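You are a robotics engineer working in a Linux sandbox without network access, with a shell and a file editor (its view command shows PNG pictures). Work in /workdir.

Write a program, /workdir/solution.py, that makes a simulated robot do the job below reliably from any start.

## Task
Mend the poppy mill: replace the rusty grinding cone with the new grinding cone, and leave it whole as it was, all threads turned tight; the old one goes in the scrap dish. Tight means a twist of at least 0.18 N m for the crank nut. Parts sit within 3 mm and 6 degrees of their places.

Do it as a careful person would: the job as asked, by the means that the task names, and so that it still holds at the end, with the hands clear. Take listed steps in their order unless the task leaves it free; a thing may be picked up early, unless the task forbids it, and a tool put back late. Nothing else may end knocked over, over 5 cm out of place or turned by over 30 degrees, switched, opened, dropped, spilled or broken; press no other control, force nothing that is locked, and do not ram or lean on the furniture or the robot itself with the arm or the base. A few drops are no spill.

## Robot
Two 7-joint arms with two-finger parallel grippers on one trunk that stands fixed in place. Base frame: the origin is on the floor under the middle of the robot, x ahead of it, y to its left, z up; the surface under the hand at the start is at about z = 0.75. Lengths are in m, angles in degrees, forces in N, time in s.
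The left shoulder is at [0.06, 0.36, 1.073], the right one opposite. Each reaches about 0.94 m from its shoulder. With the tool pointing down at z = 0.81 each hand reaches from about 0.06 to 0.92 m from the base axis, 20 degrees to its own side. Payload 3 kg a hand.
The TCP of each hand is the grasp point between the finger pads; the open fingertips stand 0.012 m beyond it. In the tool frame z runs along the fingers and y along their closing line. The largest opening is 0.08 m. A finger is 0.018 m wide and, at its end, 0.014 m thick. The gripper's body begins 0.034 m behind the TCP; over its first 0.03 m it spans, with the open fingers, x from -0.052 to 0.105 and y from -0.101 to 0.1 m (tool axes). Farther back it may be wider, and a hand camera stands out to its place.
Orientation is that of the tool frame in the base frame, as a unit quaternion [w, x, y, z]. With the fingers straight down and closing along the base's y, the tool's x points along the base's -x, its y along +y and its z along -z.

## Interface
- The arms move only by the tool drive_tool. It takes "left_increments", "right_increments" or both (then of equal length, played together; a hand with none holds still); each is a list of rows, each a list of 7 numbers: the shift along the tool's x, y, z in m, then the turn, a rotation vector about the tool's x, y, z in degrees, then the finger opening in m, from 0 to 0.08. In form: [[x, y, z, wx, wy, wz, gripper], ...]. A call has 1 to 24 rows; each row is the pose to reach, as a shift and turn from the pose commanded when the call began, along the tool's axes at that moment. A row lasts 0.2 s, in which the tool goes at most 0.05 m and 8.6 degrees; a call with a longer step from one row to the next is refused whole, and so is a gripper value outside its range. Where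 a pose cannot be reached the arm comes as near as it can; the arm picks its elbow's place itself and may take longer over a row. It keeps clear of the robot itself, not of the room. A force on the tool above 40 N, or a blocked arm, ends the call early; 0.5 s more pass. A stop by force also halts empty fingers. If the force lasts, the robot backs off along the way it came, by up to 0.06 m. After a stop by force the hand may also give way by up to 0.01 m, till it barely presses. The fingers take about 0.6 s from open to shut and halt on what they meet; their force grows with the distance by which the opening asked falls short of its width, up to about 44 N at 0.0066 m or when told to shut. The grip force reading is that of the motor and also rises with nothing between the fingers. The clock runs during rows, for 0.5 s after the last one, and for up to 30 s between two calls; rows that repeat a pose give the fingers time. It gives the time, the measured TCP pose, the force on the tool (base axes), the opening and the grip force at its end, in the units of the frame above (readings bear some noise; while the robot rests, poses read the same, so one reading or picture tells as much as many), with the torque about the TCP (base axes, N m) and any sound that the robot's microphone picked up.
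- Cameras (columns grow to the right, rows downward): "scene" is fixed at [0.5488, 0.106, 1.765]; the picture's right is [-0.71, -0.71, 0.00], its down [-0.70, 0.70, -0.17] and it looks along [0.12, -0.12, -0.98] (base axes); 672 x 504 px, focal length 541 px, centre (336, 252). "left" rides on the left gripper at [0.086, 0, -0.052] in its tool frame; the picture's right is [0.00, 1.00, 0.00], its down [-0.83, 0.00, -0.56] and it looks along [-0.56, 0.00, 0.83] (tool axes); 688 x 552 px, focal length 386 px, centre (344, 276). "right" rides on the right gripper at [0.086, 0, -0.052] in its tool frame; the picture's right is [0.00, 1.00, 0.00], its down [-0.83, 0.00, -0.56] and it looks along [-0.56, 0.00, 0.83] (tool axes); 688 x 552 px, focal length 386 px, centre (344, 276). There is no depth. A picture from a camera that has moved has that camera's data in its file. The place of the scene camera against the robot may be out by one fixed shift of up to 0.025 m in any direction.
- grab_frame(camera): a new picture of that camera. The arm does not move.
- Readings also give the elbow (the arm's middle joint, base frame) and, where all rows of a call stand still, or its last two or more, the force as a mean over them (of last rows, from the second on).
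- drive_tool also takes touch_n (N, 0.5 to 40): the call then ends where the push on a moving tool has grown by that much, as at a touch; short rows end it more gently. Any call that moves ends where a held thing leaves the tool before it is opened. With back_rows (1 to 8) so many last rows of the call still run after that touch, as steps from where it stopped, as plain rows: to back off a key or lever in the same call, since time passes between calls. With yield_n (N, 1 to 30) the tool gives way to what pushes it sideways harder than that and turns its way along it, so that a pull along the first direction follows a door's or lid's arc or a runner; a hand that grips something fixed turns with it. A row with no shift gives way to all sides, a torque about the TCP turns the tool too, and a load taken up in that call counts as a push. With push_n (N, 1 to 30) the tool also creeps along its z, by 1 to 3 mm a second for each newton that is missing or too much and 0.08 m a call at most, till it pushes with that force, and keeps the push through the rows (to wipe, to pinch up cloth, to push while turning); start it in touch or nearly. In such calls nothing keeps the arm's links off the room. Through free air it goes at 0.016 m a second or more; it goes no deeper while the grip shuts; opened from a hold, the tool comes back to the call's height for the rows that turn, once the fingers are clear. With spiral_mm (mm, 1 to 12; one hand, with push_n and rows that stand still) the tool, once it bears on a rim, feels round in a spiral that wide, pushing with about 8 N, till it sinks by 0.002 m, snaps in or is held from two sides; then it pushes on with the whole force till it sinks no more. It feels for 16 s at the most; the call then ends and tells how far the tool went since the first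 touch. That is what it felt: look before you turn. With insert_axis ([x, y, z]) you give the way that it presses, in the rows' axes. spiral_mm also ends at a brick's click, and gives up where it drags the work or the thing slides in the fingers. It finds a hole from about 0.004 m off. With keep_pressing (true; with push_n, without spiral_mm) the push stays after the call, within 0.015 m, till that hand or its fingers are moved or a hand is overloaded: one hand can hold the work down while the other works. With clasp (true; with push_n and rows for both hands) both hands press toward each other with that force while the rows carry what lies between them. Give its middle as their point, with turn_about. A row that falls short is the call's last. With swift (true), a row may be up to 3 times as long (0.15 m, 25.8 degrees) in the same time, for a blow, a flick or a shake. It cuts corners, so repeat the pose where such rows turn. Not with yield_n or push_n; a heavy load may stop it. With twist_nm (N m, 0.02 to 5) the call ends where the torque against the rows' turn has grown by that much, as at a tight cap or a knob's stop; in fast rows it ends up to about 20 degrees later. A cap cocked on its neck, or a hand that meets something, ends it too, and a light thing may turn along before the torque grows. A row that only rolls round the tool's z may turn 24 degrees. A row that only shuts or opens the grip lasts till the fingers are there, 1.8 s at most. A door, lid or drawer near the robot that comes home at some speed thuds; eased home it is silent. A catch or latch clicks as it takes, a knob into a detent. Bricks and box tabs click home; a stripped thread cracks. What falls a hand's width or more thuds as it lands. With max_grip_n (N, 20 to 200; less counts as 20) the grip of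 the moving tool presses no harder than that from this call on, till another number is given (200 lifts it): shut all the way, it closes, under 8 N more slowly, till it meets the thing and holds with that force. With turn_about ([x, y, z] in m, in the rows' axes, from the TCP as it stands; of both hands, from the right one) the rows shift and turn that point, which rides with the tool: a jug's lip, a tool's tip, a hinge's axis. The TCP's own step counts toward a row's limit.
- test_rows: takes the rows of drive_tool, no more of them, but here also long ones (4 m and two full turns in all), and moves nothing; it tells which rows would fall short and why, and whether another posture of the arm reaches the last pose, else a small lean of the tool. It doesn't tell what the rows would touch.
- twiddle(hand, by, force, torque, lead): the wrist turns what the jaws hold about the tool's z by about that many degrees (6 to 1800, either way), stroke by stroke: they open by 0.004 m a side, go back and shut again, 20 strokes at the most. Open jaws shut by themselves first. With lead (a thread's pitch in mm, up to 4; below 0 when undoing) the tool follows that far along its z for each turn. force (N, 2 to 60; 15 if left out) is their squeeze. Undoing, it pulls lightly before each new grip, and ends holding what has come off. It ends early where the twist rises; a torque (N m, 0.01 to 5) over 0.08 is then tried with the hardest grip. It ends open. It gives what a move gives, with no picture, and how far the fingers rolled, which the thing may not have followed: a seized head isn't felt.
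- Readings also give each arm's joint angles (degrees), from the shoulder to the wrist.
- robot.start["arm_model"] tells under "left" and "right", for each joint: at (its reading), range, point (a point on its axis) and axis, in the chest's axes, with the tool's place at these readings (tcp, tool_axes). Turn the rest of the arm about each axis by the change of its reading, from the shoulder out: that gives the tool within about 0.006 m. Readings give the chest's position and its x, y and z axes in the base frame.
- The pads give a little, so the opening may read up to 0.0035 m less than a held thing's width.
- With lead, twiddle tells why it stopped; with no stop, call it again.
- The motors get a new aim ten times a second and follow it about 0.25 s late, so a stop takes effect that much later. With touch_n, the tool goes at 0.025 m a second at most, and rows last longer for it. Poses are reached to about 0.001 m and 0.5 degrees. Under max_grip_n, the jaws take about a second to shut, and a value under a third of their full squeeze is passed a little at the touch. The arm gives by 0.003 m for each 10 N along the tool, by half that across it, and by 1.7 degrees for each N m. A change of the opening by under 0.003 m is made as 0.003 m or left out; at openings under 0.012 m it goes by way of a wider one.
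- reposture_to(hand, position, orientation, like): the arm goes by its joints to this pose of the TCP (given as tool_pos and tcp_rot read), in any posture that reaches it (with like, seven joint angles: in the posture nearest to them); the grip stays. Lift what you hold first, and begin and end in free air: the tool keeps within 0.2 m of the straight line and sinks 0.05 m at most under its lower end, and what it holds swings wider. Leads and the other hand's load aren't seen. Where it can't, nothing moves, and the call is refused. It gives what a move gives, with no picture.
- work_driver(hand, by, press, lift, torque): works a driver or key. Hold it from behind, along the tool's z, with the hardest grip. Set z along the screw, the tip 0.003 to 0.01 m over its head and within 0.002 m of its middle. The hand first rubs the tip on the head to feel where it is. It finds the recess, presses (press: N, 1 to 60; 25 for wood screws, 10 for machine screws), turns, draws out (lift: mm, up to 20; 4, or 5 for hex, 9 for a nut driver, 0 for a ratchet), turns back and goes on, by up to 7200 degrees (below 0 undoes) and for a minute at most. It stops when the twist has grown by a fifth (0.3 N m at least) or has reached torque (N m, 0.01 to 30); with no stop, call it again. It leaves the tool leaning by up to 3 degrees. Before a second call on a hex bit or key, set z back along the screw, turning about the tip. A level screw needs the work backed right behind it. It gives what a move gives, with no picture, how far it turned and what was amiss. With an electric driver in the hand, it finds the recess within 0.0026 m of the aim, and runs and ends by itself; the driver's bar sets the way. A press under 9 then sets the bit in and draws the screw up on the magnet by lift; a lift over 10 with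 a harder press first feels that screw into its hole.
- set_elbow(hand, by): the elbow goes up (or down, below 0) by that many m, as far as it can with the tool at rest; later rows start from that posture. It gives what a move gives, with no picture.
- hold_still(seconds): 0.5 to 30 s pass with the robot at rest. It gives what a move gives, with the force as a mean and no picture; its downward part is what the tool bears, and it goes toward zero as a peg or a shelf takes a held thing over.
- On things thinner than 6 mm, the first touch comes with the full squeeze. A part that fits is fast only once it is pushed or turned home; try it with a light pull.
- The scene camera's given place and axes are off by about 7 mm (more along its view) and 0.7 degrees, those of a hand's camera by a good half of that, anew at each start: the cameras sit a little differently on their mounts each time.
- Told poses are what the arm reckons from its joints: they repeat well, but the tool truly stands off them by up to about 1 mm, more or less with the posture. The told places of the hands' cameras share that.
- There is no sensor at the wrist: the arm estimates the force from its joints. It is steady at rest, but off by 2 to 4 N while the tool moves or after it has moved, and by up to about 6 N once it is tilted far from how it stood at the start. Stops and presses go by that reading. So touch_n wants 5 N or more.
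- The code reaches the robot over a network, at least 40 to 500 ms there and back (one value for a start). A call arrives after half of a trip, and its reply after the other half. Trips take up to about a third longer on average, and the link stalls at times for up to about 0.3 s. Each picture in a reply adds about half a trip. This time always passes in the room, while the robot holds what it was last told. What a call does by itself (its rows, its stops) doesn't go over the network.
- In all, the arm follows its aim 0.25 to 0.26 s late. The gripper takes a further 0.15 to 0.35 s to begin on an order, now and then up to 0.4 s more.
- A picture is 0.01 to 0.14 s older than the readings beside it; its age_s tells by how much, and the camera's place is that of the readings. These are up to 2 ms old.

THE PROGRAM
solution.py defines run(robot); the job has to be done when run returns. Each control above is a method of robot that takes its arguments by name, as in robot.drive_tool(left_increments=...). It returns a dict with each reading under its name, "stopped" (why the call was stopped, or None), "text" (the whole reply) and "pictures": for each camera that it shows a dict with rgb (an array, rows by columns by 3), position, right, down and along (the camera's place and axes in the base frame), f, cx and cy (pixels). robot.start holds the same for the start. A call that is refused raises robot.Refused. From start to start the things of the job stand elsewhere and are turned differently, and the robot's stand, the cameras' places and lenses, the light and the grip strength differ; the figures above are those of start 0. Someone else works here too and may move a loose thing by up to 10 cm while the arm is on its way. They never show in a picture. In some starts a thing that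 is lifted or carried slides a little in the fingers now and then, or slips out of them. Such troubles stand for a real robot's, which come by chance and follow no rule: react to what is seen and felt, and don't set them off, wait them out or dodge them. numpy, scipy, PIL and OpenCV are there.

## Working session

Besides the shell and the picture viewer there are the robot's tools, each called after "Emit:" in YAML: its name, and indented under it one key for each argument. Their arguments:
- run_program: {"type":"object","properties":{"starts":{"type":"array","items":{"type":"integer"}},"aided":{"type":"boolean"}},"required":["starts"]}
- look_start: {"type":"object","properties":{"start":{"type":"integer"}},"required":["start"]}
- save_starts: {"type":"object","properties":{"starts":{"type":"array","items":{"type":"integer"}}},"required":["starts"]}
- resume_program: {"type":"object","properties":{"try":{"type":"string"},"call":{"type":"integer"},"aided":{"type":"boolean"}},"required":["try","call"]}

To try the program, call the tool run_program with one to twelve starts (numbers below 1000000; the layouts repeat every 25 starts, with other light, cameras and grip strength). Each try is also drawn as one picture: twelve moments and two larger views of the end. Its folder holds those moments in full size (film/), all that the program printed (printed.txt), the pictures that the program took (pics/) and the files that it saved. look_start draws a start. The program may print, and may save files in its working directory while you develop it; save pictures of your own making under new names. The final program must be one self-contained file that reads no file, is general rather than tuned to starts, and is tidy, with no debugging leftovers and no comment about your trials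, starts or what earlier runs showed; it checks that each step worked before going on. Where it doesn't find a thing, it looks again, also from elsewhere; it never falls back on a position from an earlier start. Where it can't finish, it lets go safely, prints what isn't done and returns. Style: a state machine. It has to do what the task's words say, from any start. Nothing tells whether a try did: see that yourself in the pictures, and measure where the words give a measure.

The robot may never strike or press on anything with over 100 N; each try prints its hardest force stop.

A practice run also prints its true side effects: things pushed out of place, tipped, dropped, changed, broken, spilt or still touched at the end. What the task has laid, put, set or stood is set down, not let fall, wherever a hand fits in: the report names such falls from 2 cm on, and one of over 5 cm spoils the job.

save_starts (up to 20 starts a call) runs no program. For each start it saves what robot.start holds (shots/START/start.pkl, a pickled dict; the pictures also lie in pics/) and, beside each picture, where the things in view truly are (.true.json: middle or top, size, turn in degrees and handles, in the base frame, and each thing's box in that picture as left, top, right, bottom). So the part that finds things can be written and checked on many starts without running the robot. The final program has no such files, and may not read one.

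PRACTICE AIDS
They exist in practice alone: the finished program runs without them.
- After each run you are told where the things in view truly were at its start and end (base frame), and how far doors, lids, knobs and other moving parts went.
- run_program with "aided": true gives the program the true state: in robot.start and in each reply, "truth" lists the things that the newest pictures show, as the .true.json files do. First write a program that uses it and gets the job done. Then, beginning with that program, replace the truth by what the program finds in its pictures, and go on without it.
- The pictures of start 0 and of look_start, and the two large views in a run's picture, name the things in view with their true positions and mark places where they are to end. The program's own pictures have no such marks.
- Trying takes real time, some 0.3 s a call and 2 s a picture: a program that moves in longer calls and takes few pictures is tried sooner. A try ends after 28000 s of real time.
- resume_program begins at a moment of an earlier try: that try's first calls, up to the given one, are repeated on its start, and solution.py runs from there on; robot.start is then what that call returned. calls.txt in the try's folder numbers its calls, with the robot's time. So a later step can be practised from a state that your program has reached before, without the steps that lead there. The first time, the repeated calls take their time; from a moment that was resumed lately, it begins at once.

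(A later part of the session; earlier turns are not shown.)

```bash
cd /workdir/runs; grep -vE "^\[[0-9]+ [0-9]+\]    [lr] " 011_start0/log.txt | cut -c1-230
```

```text
[0 0] STATE survey None
[3 4]   fit_mill q0.83 [742.7  20.7 770. ] y-90.4 t0.0 (0.3s)
[3 4] STATE measure None
[5 8]   fit_mill q0.92 [764.3  21.3 761.1] y-89.7 t0.0 (0.5s)
[11 19]   measure_mill [764.7  19.8 761.5] y-89.6 t0.0 was [764.3  21.3 761.1] y-89.7 t0.0 eye moved [-0.4  0.5  0.6] true [0.765, 0.02, 0.832] (0.2s)
[11 19]   fit_mill q0.83 [743.   20.6 768.5] y-90.6 t0.0 (0.5s)
[11 19] STATE take_stock None
[11 19]   find_board [793.1  20.5 761.5] y-89.5 t0.0 (0.1s)
[11 19]   fit_dish q1.00 [708.2 224.6 763.9] y0.9 t0.0 true [0.71, 0.225, 0.771] (0.0s)
[11 19]   fit_dish q0.67 [894.9 598.2 762.2] y7.4 t0.0 true [0.71, 0.225, 0.771] (0.0s)
[11 19] STATE unscrew crank nut
[30 93] STATE lift crank nut
[32 94]   measure_hold crank nut q0.80 was [ 0.  0. 14.] now [-0.3 -0.  15. ] t0.2 [764.9  20.2 911.9] y-89.7 t0.2 ERR [-0.1  0.2 -0.1] true [765.  20. 920.] y129.0 t0 (0.2s)
[32 94] STATE park crank nut
[36 101]   measure_hold crank nut q0.85 was [-0.3 -0.  15. ] now [-0.  -0.  14.9] t0.3 [574.2  40.2 774.2] y165.6 t0.2 ERR [-0.8 -0.8  0.2] true [575.  41. 782.] y24.0 t0 (0.2s)
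[42 109]   recognise crank nut q0.98 [575.1  40.2 749.5] y165.8 t0.4 ERR [-0.8 -0.9 -0.5] true [576.  41. 758.] y25.0 t0 col[17.  14.5 12.1] (0.1s)
[42 109] STATE pick crank
[45 113]   recognise_on_spindle crank q0.91 [764.7  19.8 875.7] y-89.5 t0.4 ERR [-0.1 -0.7 -0.4] true [765. -21. 897.] y-90.0 t0 col[48.  39.6 28.4] (0.3s)
[48 119] STATE lift crank
[50 122]   measure_hold crank q0.87 was [-0.1  0.1 14.1] now [-0.4 -0.  13.9] t0.1 [764.6  19.6 913.5] y-89.4 t0.3 ERR [-0.   0.1 -0.7] true [765. -22. 935.] y-90.0 t0 (0.4s)
[50 122] STATE park crank
[53 127]   measure_hold crank q0.87 was [-0.4 -0.  13.9] now [-0.6  0.  14. ] t0.2 [573.7 221.3 773.8] y-89.5 t0.2 ERR [-0.8 -0.1 -0.3] true [575. 180. 795.] y-90.0 t1 (0.3s)
[59 135]   recognise crank q0.94 [574.5 221.  749.4] y-91.1 t0.5 ERR [-0.4 -0.3 -0.4] true [574. 180. 771.] y-92.0 t0 col[68.1 60.9 48.1] (0.2s)
[59 135] STATE pick bearing bridge
[63 140]   recognise_on_spindle bearing bridge q0.95 [764.6  19.8 866.6] y-89.6 t0.2 ERR [-0.3 -0.2  0.1] true [765.  20. 871.] y-90.0 t0 col[52.5 32.3  6. ] (0.2s)
[66 145] STATE lift bearing bridge
[68 148]   measure_hold bearing bridge q0.96 was [-0.5 -0.4 10. ] now [-0.8 -0.1  9.8] t0.3 [764.2  19.9 913. ] y-89.6 t0.3 ERR [-0.7 -0.1 -0.5] true [765.  20. 918.] y-90.0 t0 (0.2s)
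[68 148] STATE park bearing bridge
[72 154]   measure_hold bearing bridge q0.97 was [-0.8 -0.1  9.8] now [-0.9 -0.   9.8] t0.1 [534.4 -19.9 774. ] y-44.7 t0.1 ERR [-0.6 -0.9 -0.5] true [535. -19. 779.] y-45.0 t0 (0.3s)
[78 162]   recognise bearing bridge q0.99 [534.2 -19.9 749.5] y-44.5 t0.2 ERR [-0.8  0.1  0. ] true [535. -20. 754.] y-45.0 t0 col[60.  36.   6.5] (0.1s)
[78 162] STATE pick rusty grinding cone
[82 168]   recognise_on_spindle rusty grinding cone q0.93 [764.6  20.  822.7] y-89.6 t0.6 ERR [-0.6  0.2  0.7] true [765.  20. 844.] y-90.0 t0 col[28.  14.8 10.6] (0.1s)
[85 175] STATE lift rusty grinding cone
[88 181]   measure_hold rusty grinding cone q0.84 was [ 0.2  0.1 46.3] now [-0.5 -0.1 46.7] t0.4 [765.4  20.1 912.4] y-89.6 t0.3 ERR [-0.7  0.2  0.4] true [766.  20. 934.] y-90.0 t0 (0.2s)
[88 181] STATE scrap rusty grinding cone
[91 185]   measure_hold rusty grinding cone q0.86 was [-0.5 -0.1 46.7] now [-0.8 -0.  47.1] t0.6 [708.2 225.1 791.8] y-89.7 t0.2 ERR [-0.8  0.  -0.2] true [709. 225. 814.] y-90.0 t0 (0.2s)
[91 185]   fit_dish q0.99 [708.2 226.9 763.7] y0.5 t0.0 true [0.71, 0.225, 0.771] (0.1s)
[96 192]   recognise rusty grinding cone q0.91 [708.5 227.2 766.2] y-89.8 t0.2 ERR [-0.5  0.2  0.2] true [709. 227. 788.] y-90.0 t0 col[39.6 17.9 11.2] (0.1s)
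[96 192] STATE pick new grinding cone
[100 198]   recognise new grinding cone q0.92 [ 632.2 -184.9  761.6] y-0.0 t0.3 ERR [-0.8  0.  -0.4] true [ 633. -185.  784.] y134.0 t0 col[55.2 50.8 36.3] (0.1s)
[103 204] STATE lift new grinding cone
[105 205]   measure_hold new grinding cone q0.88 was [-0.2 -0.5 39.2] now [-0.6 -0.1 39. ] t0.4 [ 631.9 -184.9  781.1] y0.1 t0.5 ERR [-1.1 -0.1  0.1] true [ 633. -185.  803.] y126.0 t0 (0.2s)
[105 205] STATE fit new grinding cone
[109 210]   measure_hold new grinding cone q0.90 was [-0.6 -0.1 39. ] now [-0.6 -0.1 39.1] t0.4 [765.3  19.8 909.7] y20.3 t0.1 ERR [-0.7 -0.2 -0.3] true [766.  20. 932.] y146.0 t1 (0.2s)
[115 222]   recognise_on_spindle new grinding cone q0.93 [764.2  19.6 822. ] y-89.6 t0.4 ERR [-0.7 -0.3  0. ] true [765.  20. 844.] y147.0 t0 col[50.5 48.6 45.9] (0.1s)
[115 222] STATE pick bearing bridge
[119 227]   recognise bearing bridge q0.98 [534.1 -20.  749.6] y-44.5 t0.2 ERR [-0.8 -0.   0.1] true [535. -20. 754.] y-45.0 t0 col[59.8 36.   6.3] (0.2s)
[122 233] STATE lift bearing bridge
[124 234]   measure_hold bearing bridge q0.98 was [-0.1 -0.4 13. ] now [-0.3 -0.  13. ] t0.2 [534.3 -19.3 769.6] y-44.3 t0.2 ERR [-0.7 -0.4  0.1] true [535. -19. 774.] y-45.0 t0 (0.2s)
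[124 234] STATE fit bearing bridge
[128 239]   measure_hold bearing bridge q0.98 was [-0.3 -0.  13. ] now [-0.2 -0.  12.9] t0.1 [764.6  20.2 909.5] y-89.5 t0.3 ERR [-0.4  0.2  0. ] true [765.  20. 914.] y-90.0 t0 (0.2s)
[133 247]   recognise_on_spindle bearing bridge q0.95 [765.1  20.  866.5] y-89.5 t0.1 ERR [ 0.1 -0.  -0. ] true [765.  20. 871.] y-90.0 t0 col[51.  30.6  6.6] (0.2s)
[133 247] STATE pick crank
[137 254]   recognise crank q0.92 [574.6 221.3 749.5] y-91.0 t0.6 ERR [-0.3  0.  -0.3] true [574. 180. 771.] y-92.0 t0 col[69.4 62.  50. ] (0.2s)
[140 260] STATE lift crank
[142 261]   measure_hold crank q0.87 was [ 0.4 -0.3 14.4] now [-0.1  0.  14.1] t0.1 [574.1 221.5 769.3] y-91.5 t0.4 ERR [-0.1  0.1  0.4] true [573. 180. 790.] y-92.0 t0 (0.4s)
[142 261] STATE fit crank
[146 267]   measure_hold crank q0.86 was [-0.1  0.  14.1] now [ 0.1 -0.  14. ] t0.2 [764.7  19.3 909.8] y-90.0 t0.3 ERR [-0.2 -0.2 -0.4] true [765. -22. 931.] y-90.0 t1 (0.4s)
[151 275]   recognise_on_spindle crank q0.90 [765.1  20.  875.4] y-89.4 t0.3 ERR [ 0.5 -0.3 -0.6] true [765. -21. 897.] y-90.0 t0 col[45.8 37.4 25.4] (0.4s)
[151 275] STATE pick crank nut
[154 279]   recognise crank nut q0.96 [575.2  40.4 749.5] y165.8 t0.5 ERR [-0.8 -0.7 -0.5] true [576.  41. 758.] y25.0 t0 col[11.2  9.5  7.7] (0.1s)
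[157 285] STATE lift crank nut
[159 287]   measure_hold crank nut q0.83 was [ 0.4 -0.1 14. ] now [ 0.6 -0.  13.4] t0.1 [574.9  41.3 770.5] y165.8 t0.5 ERR [-1.   0.2  0.5] true [576.  41. 778.] y25.0 t0 (0.1s)
[159 287] STATE fit crank nut
[163 292]   measure_hold crank nut q0.85 was [ 0.6 -0.  13.4] now [ 0.7 -0.  13.3] t0.2 [764.6  19.6 909.7] y170.4 t0.1 ERR [-0.4  0.6 -0.3] true [765.  19. 918.] y29.0 t1 (0.2s)
[168 298]   recognise_on_spindle crank nut q0.91 [764.8  19.7 897. ] y-89.6 t0.7 ERR [-0.2 -0.4 -1. ] true [765.  20. 906.] y29.0 t0 col[15.4 12.9 10.7] (0.1s)
[168 298] STATE screw crank nut
[188 368] STATE tighten crank nut
[190 369]    TW lag -0.13 twist -0.03 nut (-57.0, 0.899)
[192 370]    TW lag 0.02 twist 0.04 nut (-61.0, 0.899)
[194 372]    TW lag -0.19 twist -0.02 nut (-64.0, 0.899)
[196 373]    TW lag -0.03 twist -0.02 nut (-68.0, 0.899)
[198 374]    TW lag 0.07 twist -0.04 nut (-72.0, 0.899)
[200 375]    TW lag 0.07 twist -0.03 nut (-76.0, 0.899)
[202 377]    TW lag 0.11 twist 0.06 nut (-80.0, 0.899)
[204 378]    TW lag 0.12 twist -0.1 nut (-84.0, 0.899)
[206 379]    TW lag 0.06 twist 0.12 nut (-87.0, 0.899)
[208 380]    TW lag 0.25 twist -0.08 nut (-91.0, 0.899)
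[210 382]    TW lag -0.33 twist 0.05 nut (-92.0, 0.899)
[211 385]    TW lag -0.15 twist -0.14
[212 390]    TW lag 0.00 twist 0.02
[212 390] STATE tighten crank nut
[214 391]    TW lag -0.05 twist -0.11 nut (124.0, 0.899)
[216 392]    TW lag -0.22 twist 0.01 nut (120.0, 0.899)
[218 393]    TW lag -0.03 twist 0.02 nut (116.0, 0.899)
[220 394]    TW lag -0.16 twist 0.01 nut (112.0, 0.899)
[222 396]    TW lag -0.08 twist 0.02 nut (108.0, 0.899)
[224 397]    TW lag -0.16 twist 0.02 nut (104.0, 0.899)
[226 398]    TW lag -0.14 twist -0.07 nut (100.0, 0.899)
[228 400]    TW lag -0.19 twist 0.01 nut (96.0, 0.899)
[230 401]    TW lag -0.08 twist -0.11 nut (92.0, 0.899)
[232 402]    TW lag -0.05 twist 0.09 nut (88.0, 0.898)
[234 404]    TW lag 0.02 twist 0.11 nut (88.0, 0.898)
[235 408]    TW lag -0.18 twist 0.05
[236 412]    TW lag 0.00 twist -0.12
[236 412] STATE tighten crank nut
[238 413]    TW lag 1.27 twist 0.13 nut (-91.0, 0.898)
[240 414]    TW lag 1.45 twist 0.13 nut (-95.0, 0.898)
[242 416]    TW lag 0.63 twist -0.22 nut (-95.0, 0.898)
[243 417]    TW lag 0.63 twist -0.17
[243 417] STATE inspect crank nut
[245 422] END crank nut [764.7  19.8 889.5] y-89.6 t0.0
[245 422] END crank [765.1  20.  875.4] y-89.4 t0.3
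[245 422] END bearing bridge [765.1  20.  866.5] y-89.5 t0.1
[245 422] END rusty grinding cone [708.5 227.2 766.2] y-89.8 t0.2
[245 422] END new grinding cone [764.2  19.6 822. ] y-89.6 t0.4
```

```bash
cd /workdir/runs; sed -n '/STATE screw/,$p' 011_start0/log.txt | grep -E "   [lr] " | grep -v " 1r \[ *0. *0. *-*0.\] \[0. 0. 4.\]" | cut -c1-260 | head -40; sed -n '/\[236 /,$p' 011_start0/log.txt | cut -c1-200 | head -12; echo; sed -n '/STATE screw/,$p' 011_start18/log.txt | grep -E "TW|twist_nm" | cut -c1-200 | tail -32
```

```text
[169 300]    l 1r [ 0.4 -0.2 15.1] [-0.1  0.1 -0. ] g40  -> [765.   19.1 941.2] f[-0.6  0.6  0.3] tz-0.01 gap39.9 gf0.0 q7 -25.4  
[170 302]    l 8r [ 0.  0. 30.] [-0.  0. -0.] g40 {'touch_n': 10} -> [764.5  19.  911.3] f[-0.7  0.   0.9] tz0.17 gap39.9 gf0.0 q7 -25.2  
[171 305]    l 9r [0. 0. 0.] [   0.     0.  -135.2] g0  -> [764.6  19.3 911.4] f[-2.2 -0.1 -0.3] tz0.0 gap27.0 gf43.6 q7 103.1  
[172 306]    l 1r [0.  0.  0.8] [ 0.  0. -0.] g0  -> [764.6  19.3 911.4] f[-2.1 -0.5  1.3] tz0.0 gap27.0 gf43.5 q7 103.1  
[173 309]    l 12r [0.  0.  0.9] [  0.    0.  273.1] g0  -> [765.1  19.2 910.6] f[-0.3  0.6  2.2] tz0.01 gap27.0 gf44.0 q7 -157.5  
[174 314]    l 15r [0. 0. 0.] [   0.     0.  -267.5] g0  -> [764.8  19.7 909.5] f[ 0.8 -0.2 -0.8] tz0.07 gap27.0 gf44.4 q7 97.1  
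[175 315]    l 1r [0.  0.  0.8] [ 0.  0. -0.] g0  -> [764.8  19.7 909.5] f[0.3 0.  1.3] tz0.07 gap27.0 gf44.0 q7 97.0  
[176 318]    l 12r [0.  0.  0.9] [  0.   0. 267.] g0  -> [764.6  19.4 908.8] f[-2.1 -1.2  2.4] tz-0.05 gap27.0 gf44.1 q7 -156.4  
[177 323]    l 15r [0. 0. 0.] [   0.     0.  -266.4] g0  -> [764.8  19.4 907.7] f[-1.3  0.2 -2. ] tz0.01 gap27.0 gf43.9 q7 96.9  
[178 326]    l 12r [0.  0.  0.9] [  0.    0.  266.9] g0  -> [765.   19.6 906.8] f[-2.6  0.  -1.9] tz-0.21 gap27.0 gf44.3 q7 -157.6  
[179 331]    l 15r [0. 0. 0.] [   0.     0.  -267.6] g0  -> [764.6  19.4 907. ] f[-2.2  0.  -0.8] tz-0.07 gap27.0 gf43.9 q7 97.8  
[180 334]    l 12r [0.  0.  0.9] [  0.    0.  267.8] g0  -> [765.2  19.4 906. ] f[-0.9  0.9 -2.2] tz0.01 gap27.0 gf44.2 q7 -157.5  
[181 339]    l 15r [0. 0. 0.] [   0.     0.  -267.5] g0  -> [764.8  19.4 905.5] f[-0.1 -0.1 -2.3] tz-0.1 gap27.0 gf44.6 q7 97.3  
[182 342]    l 12r [0.  0.  0.9] [  0.    0.  267.3] g0  -> [765.   19.3 904.8] f[-1.7 -0.3 -1.3] tz-0.08 gap27.0 gf44.5 q7 -157.3  
[183 347]    l 15r [0. 0. 0.] [   0.     0.  -267.3] g0  -> [764.5  18.7 904.4] f[-2.  -0.6 -0.1] tz-0.08 gap27.0 gf43.6 q7 97.6  
[184 352]    l 12r [0.  0.  0.9] [  0.    0.  267.6] g0 {'twist_nm': 0.25} -> [765.7  19.3 903.9] f[-0.9  1.3 -0.7] tz-0.14 gap27.0 gf44.1 q7 -157.2  
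[185 357]    l 15r [0. 0. 0.] [   0.     0.  -267.2] g0  -> [764.9  19.4 904.4] f[ 0.1 -1.9  0.7] tz0.18 gap26.6 gf44.1 q7 96.5  
[186 362]    l 23r [0.  0.  0.9] [  0.    0.  266.5] g0 {'twist_nm': 0.25} -> [765.   19.4 903.7] f[-0.7 -0.2  2.7] tz-0.21 gap26.6 gf43.6 q7 -156.6  
[187 367]    l 15r [0. 0. 0.] [   0.     0.  -266.6] g0  -> [764.6  19.  903.5] f[ 0.2  0.2 -1.7] tz-0.32 gap26.2 gf43.8 q7 97.0  
[188 368]    l 23r [0.  0.  0.9] [  0.   0. 267.] g0 {'twist_nm': 0.25} -> [764.5  19.  903.5] f[ 0.2 -1.3 -1.8] tz-0.14 gap26.2 gf43.8 q7 91.6 stopped in row 2 (left hand): the torque grew by the amount asked; the commanded pose is now the measured one 
[209 382]    l 1r [0. 0. 0.] [0. 0. 0.] g40  -> [764.4  19.3 903.4] f[-1.7 -0.7 -0.9] tz0.05 gap40.3 gf0.1 q7 53.6  
[211 385]    l 6r [0. 0. 0.] [  0.    0.  -56.4] g0  -> [764.9  19.3 903.9] f[-0.8 -0.3 -2.8] tz-0.14 gap27.0 gf44.0 q7 107.2  
[212 390]    l 24r [0. 0. 1.] [  0.    0.  277.2] g0 {'twist_nm': 0.25} -> [764.8  19.6 903.3] f[-1.1  0.3 -1.6] tz0.02 gap27.0 gf44.1 q7 -25.7 stopped in row 13 (left hand): the torque grew by the amount asked; the commanded pose is now the measured one 
[233 404]    l 1r [0. 0. 0.] [0. 0. 0.] g40  -> [765.1  19.7 903.1] f[-0.7  0.6 -1.2] tz0.11 gap39.9 gf0.1 q7 -63.7  
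[235 408]    l 11r [0. 0. 0.] [   0.     0.  -173.7] g0  -> [765.   19.4 903.2] f[-1.3 -1.  -0.9] tz0.05 gap26.6 gf44.3 q7 100.7  
[236 412]    l 23r [0.  0.  0.9] [  0.    0.  270.7] g0 {'twist_nm': 0.25} -> [765.   19.3 902.8] f[ 0.6 -1.3  0. ] tz-0.12 gap25.5 gf43.9 q7 -78.5 stopped in row 18 (left hand): the torque grew by the amount asked; the commanded pose is now the measured one 
[241 416]    l 1r [0. 0. 0.] [0. 0. 0.] g40  -> [765.   19.3 902.8] f[-1.7  1.3 -0.4] tz-0.22 gap40.3 gf0.1 q7 -85.5  
[243 417]    l 2r [  0.   0. -45.] [ 0.  0. -0.] g40  -> [764.8  19.5 948.1] f[-1.1 -0.9 -1.8] tz-0.17 gap40.3 gf0.0 q7 -86.1  
[244 418]    l 1r [  0.    0.  -34.2] [ 0.  0. -0.] g40  -> [764.5  19.2 981.3] f[ 0.1  0.6 -1.7] tz-0.12 gap40.3 gf0.0 q7 -86.5  
[245 422]    l 15r [ 209.1 -532.7  -98. ] [  -0.    -0.  -118.9] g40  -> [ 395.2  457.5 1080.4] f[-0.2  1.4  0.1] tz-0.12 gap40.3 gf0.0 q7 -17.7  
[236 412]    l 23r [0.  0.  0.9] [  0.    0.  270.7] g0 {'twist_nm': 0.25} -> [765.   19.3 902.8] f[ 0.6 -1.3  0. ] tz-0.12 gap25.5 gf43.9 q7 -78.5 stopped in row 18 (left hand): the torque grew by th
[236 412]    TW lag 0.00 twist -0.12
[236 412] STATE tighten crank nut
[237 413]    l 1r [ 0.  0. -0.] [0. 0. 4.] g0  -> [765.   19.3 902.8] f[-0.7  0.1 -0.6] tz0.13 gap25.5 gf44.0 q7 -81.2  
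[238 413]    TW lag 1.27 twist 0.13 nut (-91.0, 0.898)
[239 414]    l 1r [ 0.  0. -0.] [0. 0. 4.] g0  -> [765.   19.3 902.8] f[-3.1  1.3 -0.1] tz0.13 gap25.5 gf43.7 q7 -84.8  
[240 414]    TW lag 1.45 twist 0.13 nut (-95.0, 0.898)
[241 416]    l 1r [0. 0. 0.] [0. 0. 0.] g40  -> [765.   19.3 902.8] f[-1.7  1.3 -0.4] tz-0.22 gap40.3 gf0.1 q7 -85.5  
[242 416]    TW lag 0.63 twist -0.22 nut (-95.0, 0.898)
[243 417]    l 2r [  0.   0. -45.] [ 0.  0. -0.] g40  -> [764.8  19.5 948.1] f[-1.1 -0.9 -1.8] tz-0.17 gap40.3 gf0.0 q7 -86.1  
[243 417]    TW lag 0.63 twist -0.17
[243 417] STATE inspect crank nut

[305 484]    l 12r [0.  0.  0.9] [  0.    0.  266.5] g0 {'twist_nm': 0.25} -> [764.3  22.5 906.3] f[ 7.3 -1.4 -0.7] tz0.01 gap27.2 gf29.0 q7 -156.3  
[307 493]    l 12r [0.  0.  0.9] [  0.    0.  266.4] g0 {'twist_nm': 0.25} -> [763.3  22.7 905.2] f[ 7.8 -0.1  0.6] tz-0.1 gap27.4 gf29.3 q7 -156.5  
[309 507]    l 23r [0.  0.  0.9] [  0.   0. 266.] g0 {'twist_nm': 0.25} -> [763.8  22.4 904.2] f[ 6.7 -1.4 -0.5] tz0.15 gap27.4 gf28.7 q7 -155.9  
[311 520]    l 23r [0.  0.  0.9] [  0.    0.  266.1] g0 {'twist_nm': 0.25} -> [763.4  22.6 903.7] f[ 5.7 -1.5 -0.3] tz0.04 gap27.0 gf29.0 q7 -156.4  
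[313 527]    l 23r [0.  0.  0.9] [  0.    0.  266.4] g0 {'twist_nm': 0.25} -> [761.3  22.1 903.4] f[ 0.6 -1.1 -0.6] tz0.13 gap26.9 gf29.5 q7 38.9 stopped in row 7 (left hand): the torque grew by the a
[315 528]    TW lag 0.09 twist 0.15 nut (-24.0, 0.898)
[317 529]    TW lag 0.29 twist 0.13 nut (-28.0, 0.898)
[319 530]    TW lag 0.17 twist 0.07 nut (-32.0, 0.898)
[321 531]    TW lag 0.16 twist 0.08 nut (-36.0, 0.898)
[323 532]    TW lag 0.26 twist -0.03 nut (-40.0, 0.898)
[325 532]    TW lag 0.35 twist 0.02 nut (-44.0, 0.898)
[327 533]    TW lag 0.21 twist 0.06 nut (-48.0, 0.898)
[329 534]    TW lag 0.27 twist 0.13 nut (-52.0, 0.898)
[331 535]    TW lag 0.07 twist 0.06 nut (-56.0, 0.898)
[333 536]    TW lag 0.20 twist 0.07 nut (-60.0, 0.898)
[335 538]    TW lag 0.20 twist 0.13 nut (-60.0, 0.898)
[336 541]    TW lag 0.30 twist -0.06
[337 542]    l 23r [0. 0. 1.] [  0.    0.  274.2] g0 {'twist_nm': 0.25} -> [762.4  22.4 903.4] f[ 1.6 -1.8  0.3] tz0.23 gap26.1 gf28.6 q7 81.1 stopped in row 4 (left hand): the torque grew by the amou
[337 542]    TW lag 0.00 twist 0.23
[339 543]    TW lag 0.72 twist 0.48 nut (-98.0, 0.898)
[341 544]    TW lag 0.77 twist 0.6 nut (-102.0, 0.898)
[343 545]    TW lag -0.26 twist 0.05 nut (-102.0, 0.898)
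[344 546]    TW lag -0.26 twist 0.03
```

```bash
cd /workdir/runs; tail -22 011_start1/log.txt | cut -c1-200; sed -n '/STATE pick new/,$p' 011_start8/log.txt | cut -c1-250 | grep -vE "^\[[0-9]+ [0-9]+\]    [lr] .*q7 [-0-9.]+ +$"
```

```text
  File "solution.py", line 1405, in lift
    self.check_hold()
    ~~~~~~~~~~~~~~~^^
  File "solution.py", line 1200, in check_hold
    quality, hold = measure_hold(view, arm.part, arm.hold)
                    ~~~~~~~~~~~~^^^^^^^^^^^^^^^^^^^^^^^^^^
  File "solution.py", line 1615, in g
    t = _tm.process_time(); r = f(*a, **k); _log(' ', name, show(r, *a), f'({_tm.process_time()-t:.1f}s)'); return r
                                ~^^^^^^^^^
  File "solution.py", line 1023, in measure_hold
    scores = sweep(view, part.shape, view.tool @ swung, slides @ view.tool.R.T, 1.0)
  File "solution.py", line 410, in sweep
    return view.agreement(uv, normals, blur) @ (weights / max(weights.sum(), 1)).astype(np.float32)
           ~~~~~~~~~~~~~~^^^^^^^^^^^^^^^^^^^
  File "solution.py", line 377, in agreement
    field = sample(self.field(blur), uv)
  File "solution.py", line 303, in sample
    return np.concatenate([cv2.remap(image, uv[i:i + 30000], None, cv2.INTER_LINEAR) for i in range(0, len(uv), 30000)])
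                           ~~~~~~~~~^^^^^^^^^^^^^^^^^^^^^^^^^^^^^^^^^^^^^^^^^^^^^^^^
cv2.error: OpenCV(4.12.0) /io/opencv/modules/imgproc/src/imgwarp.cpp:1703: error: (-215:Assertion failed) !_map1.empty() in function 'remap'


[94 208] STATE pick new grinding cone
[98 219]   recognise new grinding cone q0.93 [785.6 -51.  762.2] y-0.0 t0.1 ERR [ 0.6 -0.   0.2] true [785. -51. 784.] y-112.0 t0 col[53.4 50.8 44.2] (0.1s)
[101 225] STATE lift new grinding cone
[103 226]   measure_hold new grinding cone q0.90 was [-0.   0.  38.7] now [ 0.6 -0.1 38.3] t0.3 [785.8 -52.2 782.9] y-0.1 t0.1 ERR [-0.3 -0.1  0.9] true [786. -52. 804.] y-112.0 t0 (0.2s)
[103 226] STATE fit new grinding cone
[103 226] STATE park new grinding cone
[106 231]   measure_hold new grinding cone q0.89 was [ 0.6 -0.1 38.3] now [ 0.7 -0.  38.2] t0.3 [545.1 199.5 773.3] y-0.1 t0.2 ERR [ 0.  -0.6  0.3] true [545. 200. 795.] y-112.0 t0 (0.2s)
[108 236]    r 7r [-0.1 -0.  12. ] [-0. -0.  0.] g0 {'touch_n': 6} -> [545.6 200.8 788.9] f[-0.1 -0.9  2.3] tz0.06 gap16.4 gf39.3 q7 8.1 stopped in row 6 (right hand): the force on the tool changed by as much as was asked; the commanded pose now l 
[109 237]    r 4r [-0.  -0.   6.1] [-0. -0.  0.] g0 {'touch_n': 6} -> [545.3 200.7 789. ] f[ 0.9 -1.5  1.7] tz0.07 gap16.4 gf38.8 q7 8.1 stopped in row 4 (right hand): the force on the tool changed by as much as was asked; the commanded pose now l 
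[112 240]   recognise new grinding cone q0.91 [545.8 200.1 750.1] y-0.0 t0.3 ERR [0.7 0.2 0.1] true [545. 200. 772.] y-112.0 t0 col[74.2 61.2 38.3] (0.2s)
[112 240] STATE pick new grinding cone
[116 250]   recognise new grinding cone q0.86 [544.2 200.3 749.9] y-0.0 t0.1 ERR [-0.9  0.4 -0.1] true [545. 200. 772.] y-112.0 t0 col[65.6 59.3 45.4] (0.2s)
[119 256] STATE lift new grinding cone
[121 258]   measure_hold new grinding cone q0.92 was [ 0.2  0.5 38.6] now [-0.3 -0.  38.7] t0.2 [544.  200.3 769.6] y0.0 t0.0 ERR [-1.   0.3 -0.4] true [545. 200. 792.] y-112.0 t0 (0.2s)
[121 258] STATE fit new grinding cone
[123 262]    l 8r [-274.2   65.3    0.5] [-0.1 -0.1 -0.2] g0  -> [631.6 174.  952.5] f[0.7 0.8 0.2] tz0.02 gap0.0 gf28.2 q7 -8.4 stopped in row 3 (left hand): the held thing left the tool; the commanded pose is now the measured one ['heard: thud']
[123 262] STATE after_slip new grinding cone
[123 262] MISHAP The new grinding cone slipped out of the fingers.
[124 263] STATE search new grinding cone
[124 263] STATE search_at new grinding cone [0.6 0.2 0.9]
[128 269]   spot new grinding cone askew=False q0.91 [566.1 190.3 749.3] y-0.0 t0.5 | q0.65 [651.9 155.1 775.9] y-167.3 t90.8 | q0.63 [654.  156.3 784.2] y-164.1 t105.2 ERR [-0.9 -0.5 -0.7] true [567. 191. 772.] y-92.0 t0 (3.7s)
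[128 269] STATE pick new grinding cone
[130 275]   recognise new grinding cone q0.90 [566.2 191.1 749.3] y-0.0 t0.3 ERR [-0.7  0.1 -0.7] true [567. 191. 772.] y-92.0 t0 col[63.1 59.7 46.1] (0.1s)
[133 281] STATE lift new grinding cone
[135 282]   measure_hold new grinding cone q0.93 was [-0.1  0.5 38.9] now [-0.3  0.  38.8] t0.1 [566.3 190.5 769.7] y0.0 t0.3 ERR [-0.6  0.5 -1.3] true [567. 190. 793.] y-92.0 t0 (0.2s)
[135 282] STATE fit new grinding cone
[139 288]   measure_hold new grinding cone q0.91 was [-0.3  0.  38.8] now [-0.2  0.1 38.7] t0.3 [814.2 119.7 908.6] y0.1 t0.1 ERR [-0.8  0.7 -1.4] true [815. 119. 932.] y-92.0 t0 (0.2s)
[145 300]   recognise_on_spindle new grinding cone q0.94 [814.4 119.9 821.3] y-89.8 t0.6 ERR [-0.8  0.1 -0.7] true [815. 120. 844.] y-92.0 t0 col[50.  48.8 43.7] (0.1s)
[145 300] STATE pick bearing bridge
[149 306]   recognise bearing bridge q0.99 [584.7  80.1 749.3] y-44.8 t0.0 ERR [-1.3  0.1 -0.2] true [586.  80. 754.] y-45.0 t0 col[56.2 34.2  6. ] (0.1s)
[152 312] STATE lift bearing bridge
[154 314]   measure_hold bearing bridge q0.98 was [ 0.   0.3 13. ] now [-0.3 -0.  13. ] t0.1 [584.4  79.7 769.3] y-44.8 t0.1 ERR [-0.6 -0.3 -1.2] true [585.  80. 775.] y-45.0 t0 (0.2s)
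[154 314] STATE fit bearing bridge
[155 316]    l 4r [   0.    0. -145.] [-0. -0. -0.] g0  -> [584.   80.6 884.8] f[ 0.8  1.2 -0.3] tz0.09 gap0.0 gf30.5 q7 -8.9 stopped in row 3 (left hand): the held thing left the tool; the commanded pose is now the measured one 
[155 316] STATE after_slip bearing bridge
[155 316] MISHAP The bearing bridge slipped out of the fingers.
[156 318] STATE search bearing bridge
[156 318] STATE search_at bearing bridge [0.6 0.1 0.9]
[160 324]   spot bearing bridge askew=False q0.81 [559.4  22.6 759.7] y91.5 t88.4 | q0.74 [585.7  67.5 759.8] y126.5 t91.9 | q0.74 [558.1  48.6 759.9] y95.8 t90.2 ERR [-21.1 -56.3  -1.2] true [585.  79. 761.] y-54.0 t90 (8.1s)
[160 324]   spot bearing bridge askew=True q1.00 [652.1  54.3 773. ] y79.0 t58.8 | q0.99 [632.9 139.3 800.7] y45.0 t59.0 | q0.96 [642.2  53.5 788.1] y68.0 t60.0 ERR [ 71.  -24.7  14.4] true [585.  79. 761.] y-54.0 t90 (39.7s)
[160 324] STATE pick bearing bridge
[160 324] STATE give_up bearing bridge
[162 359] END crank nut [624.6 140.2 748.9] y165.5 t0.2
[162 359] END crank [625.1 300.8 748.6] y-90.5 t0.6
[162 359] END bearing bridge [642.5  51.7 787.3] y71.4 t60.4
[162 359] END rusty grinding cone [758.7 324.2 764.8] y-89.8 t0.3
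[162 359] END new grinding cone [814.4 119.9 821.3] y-89.8 t0.6
```

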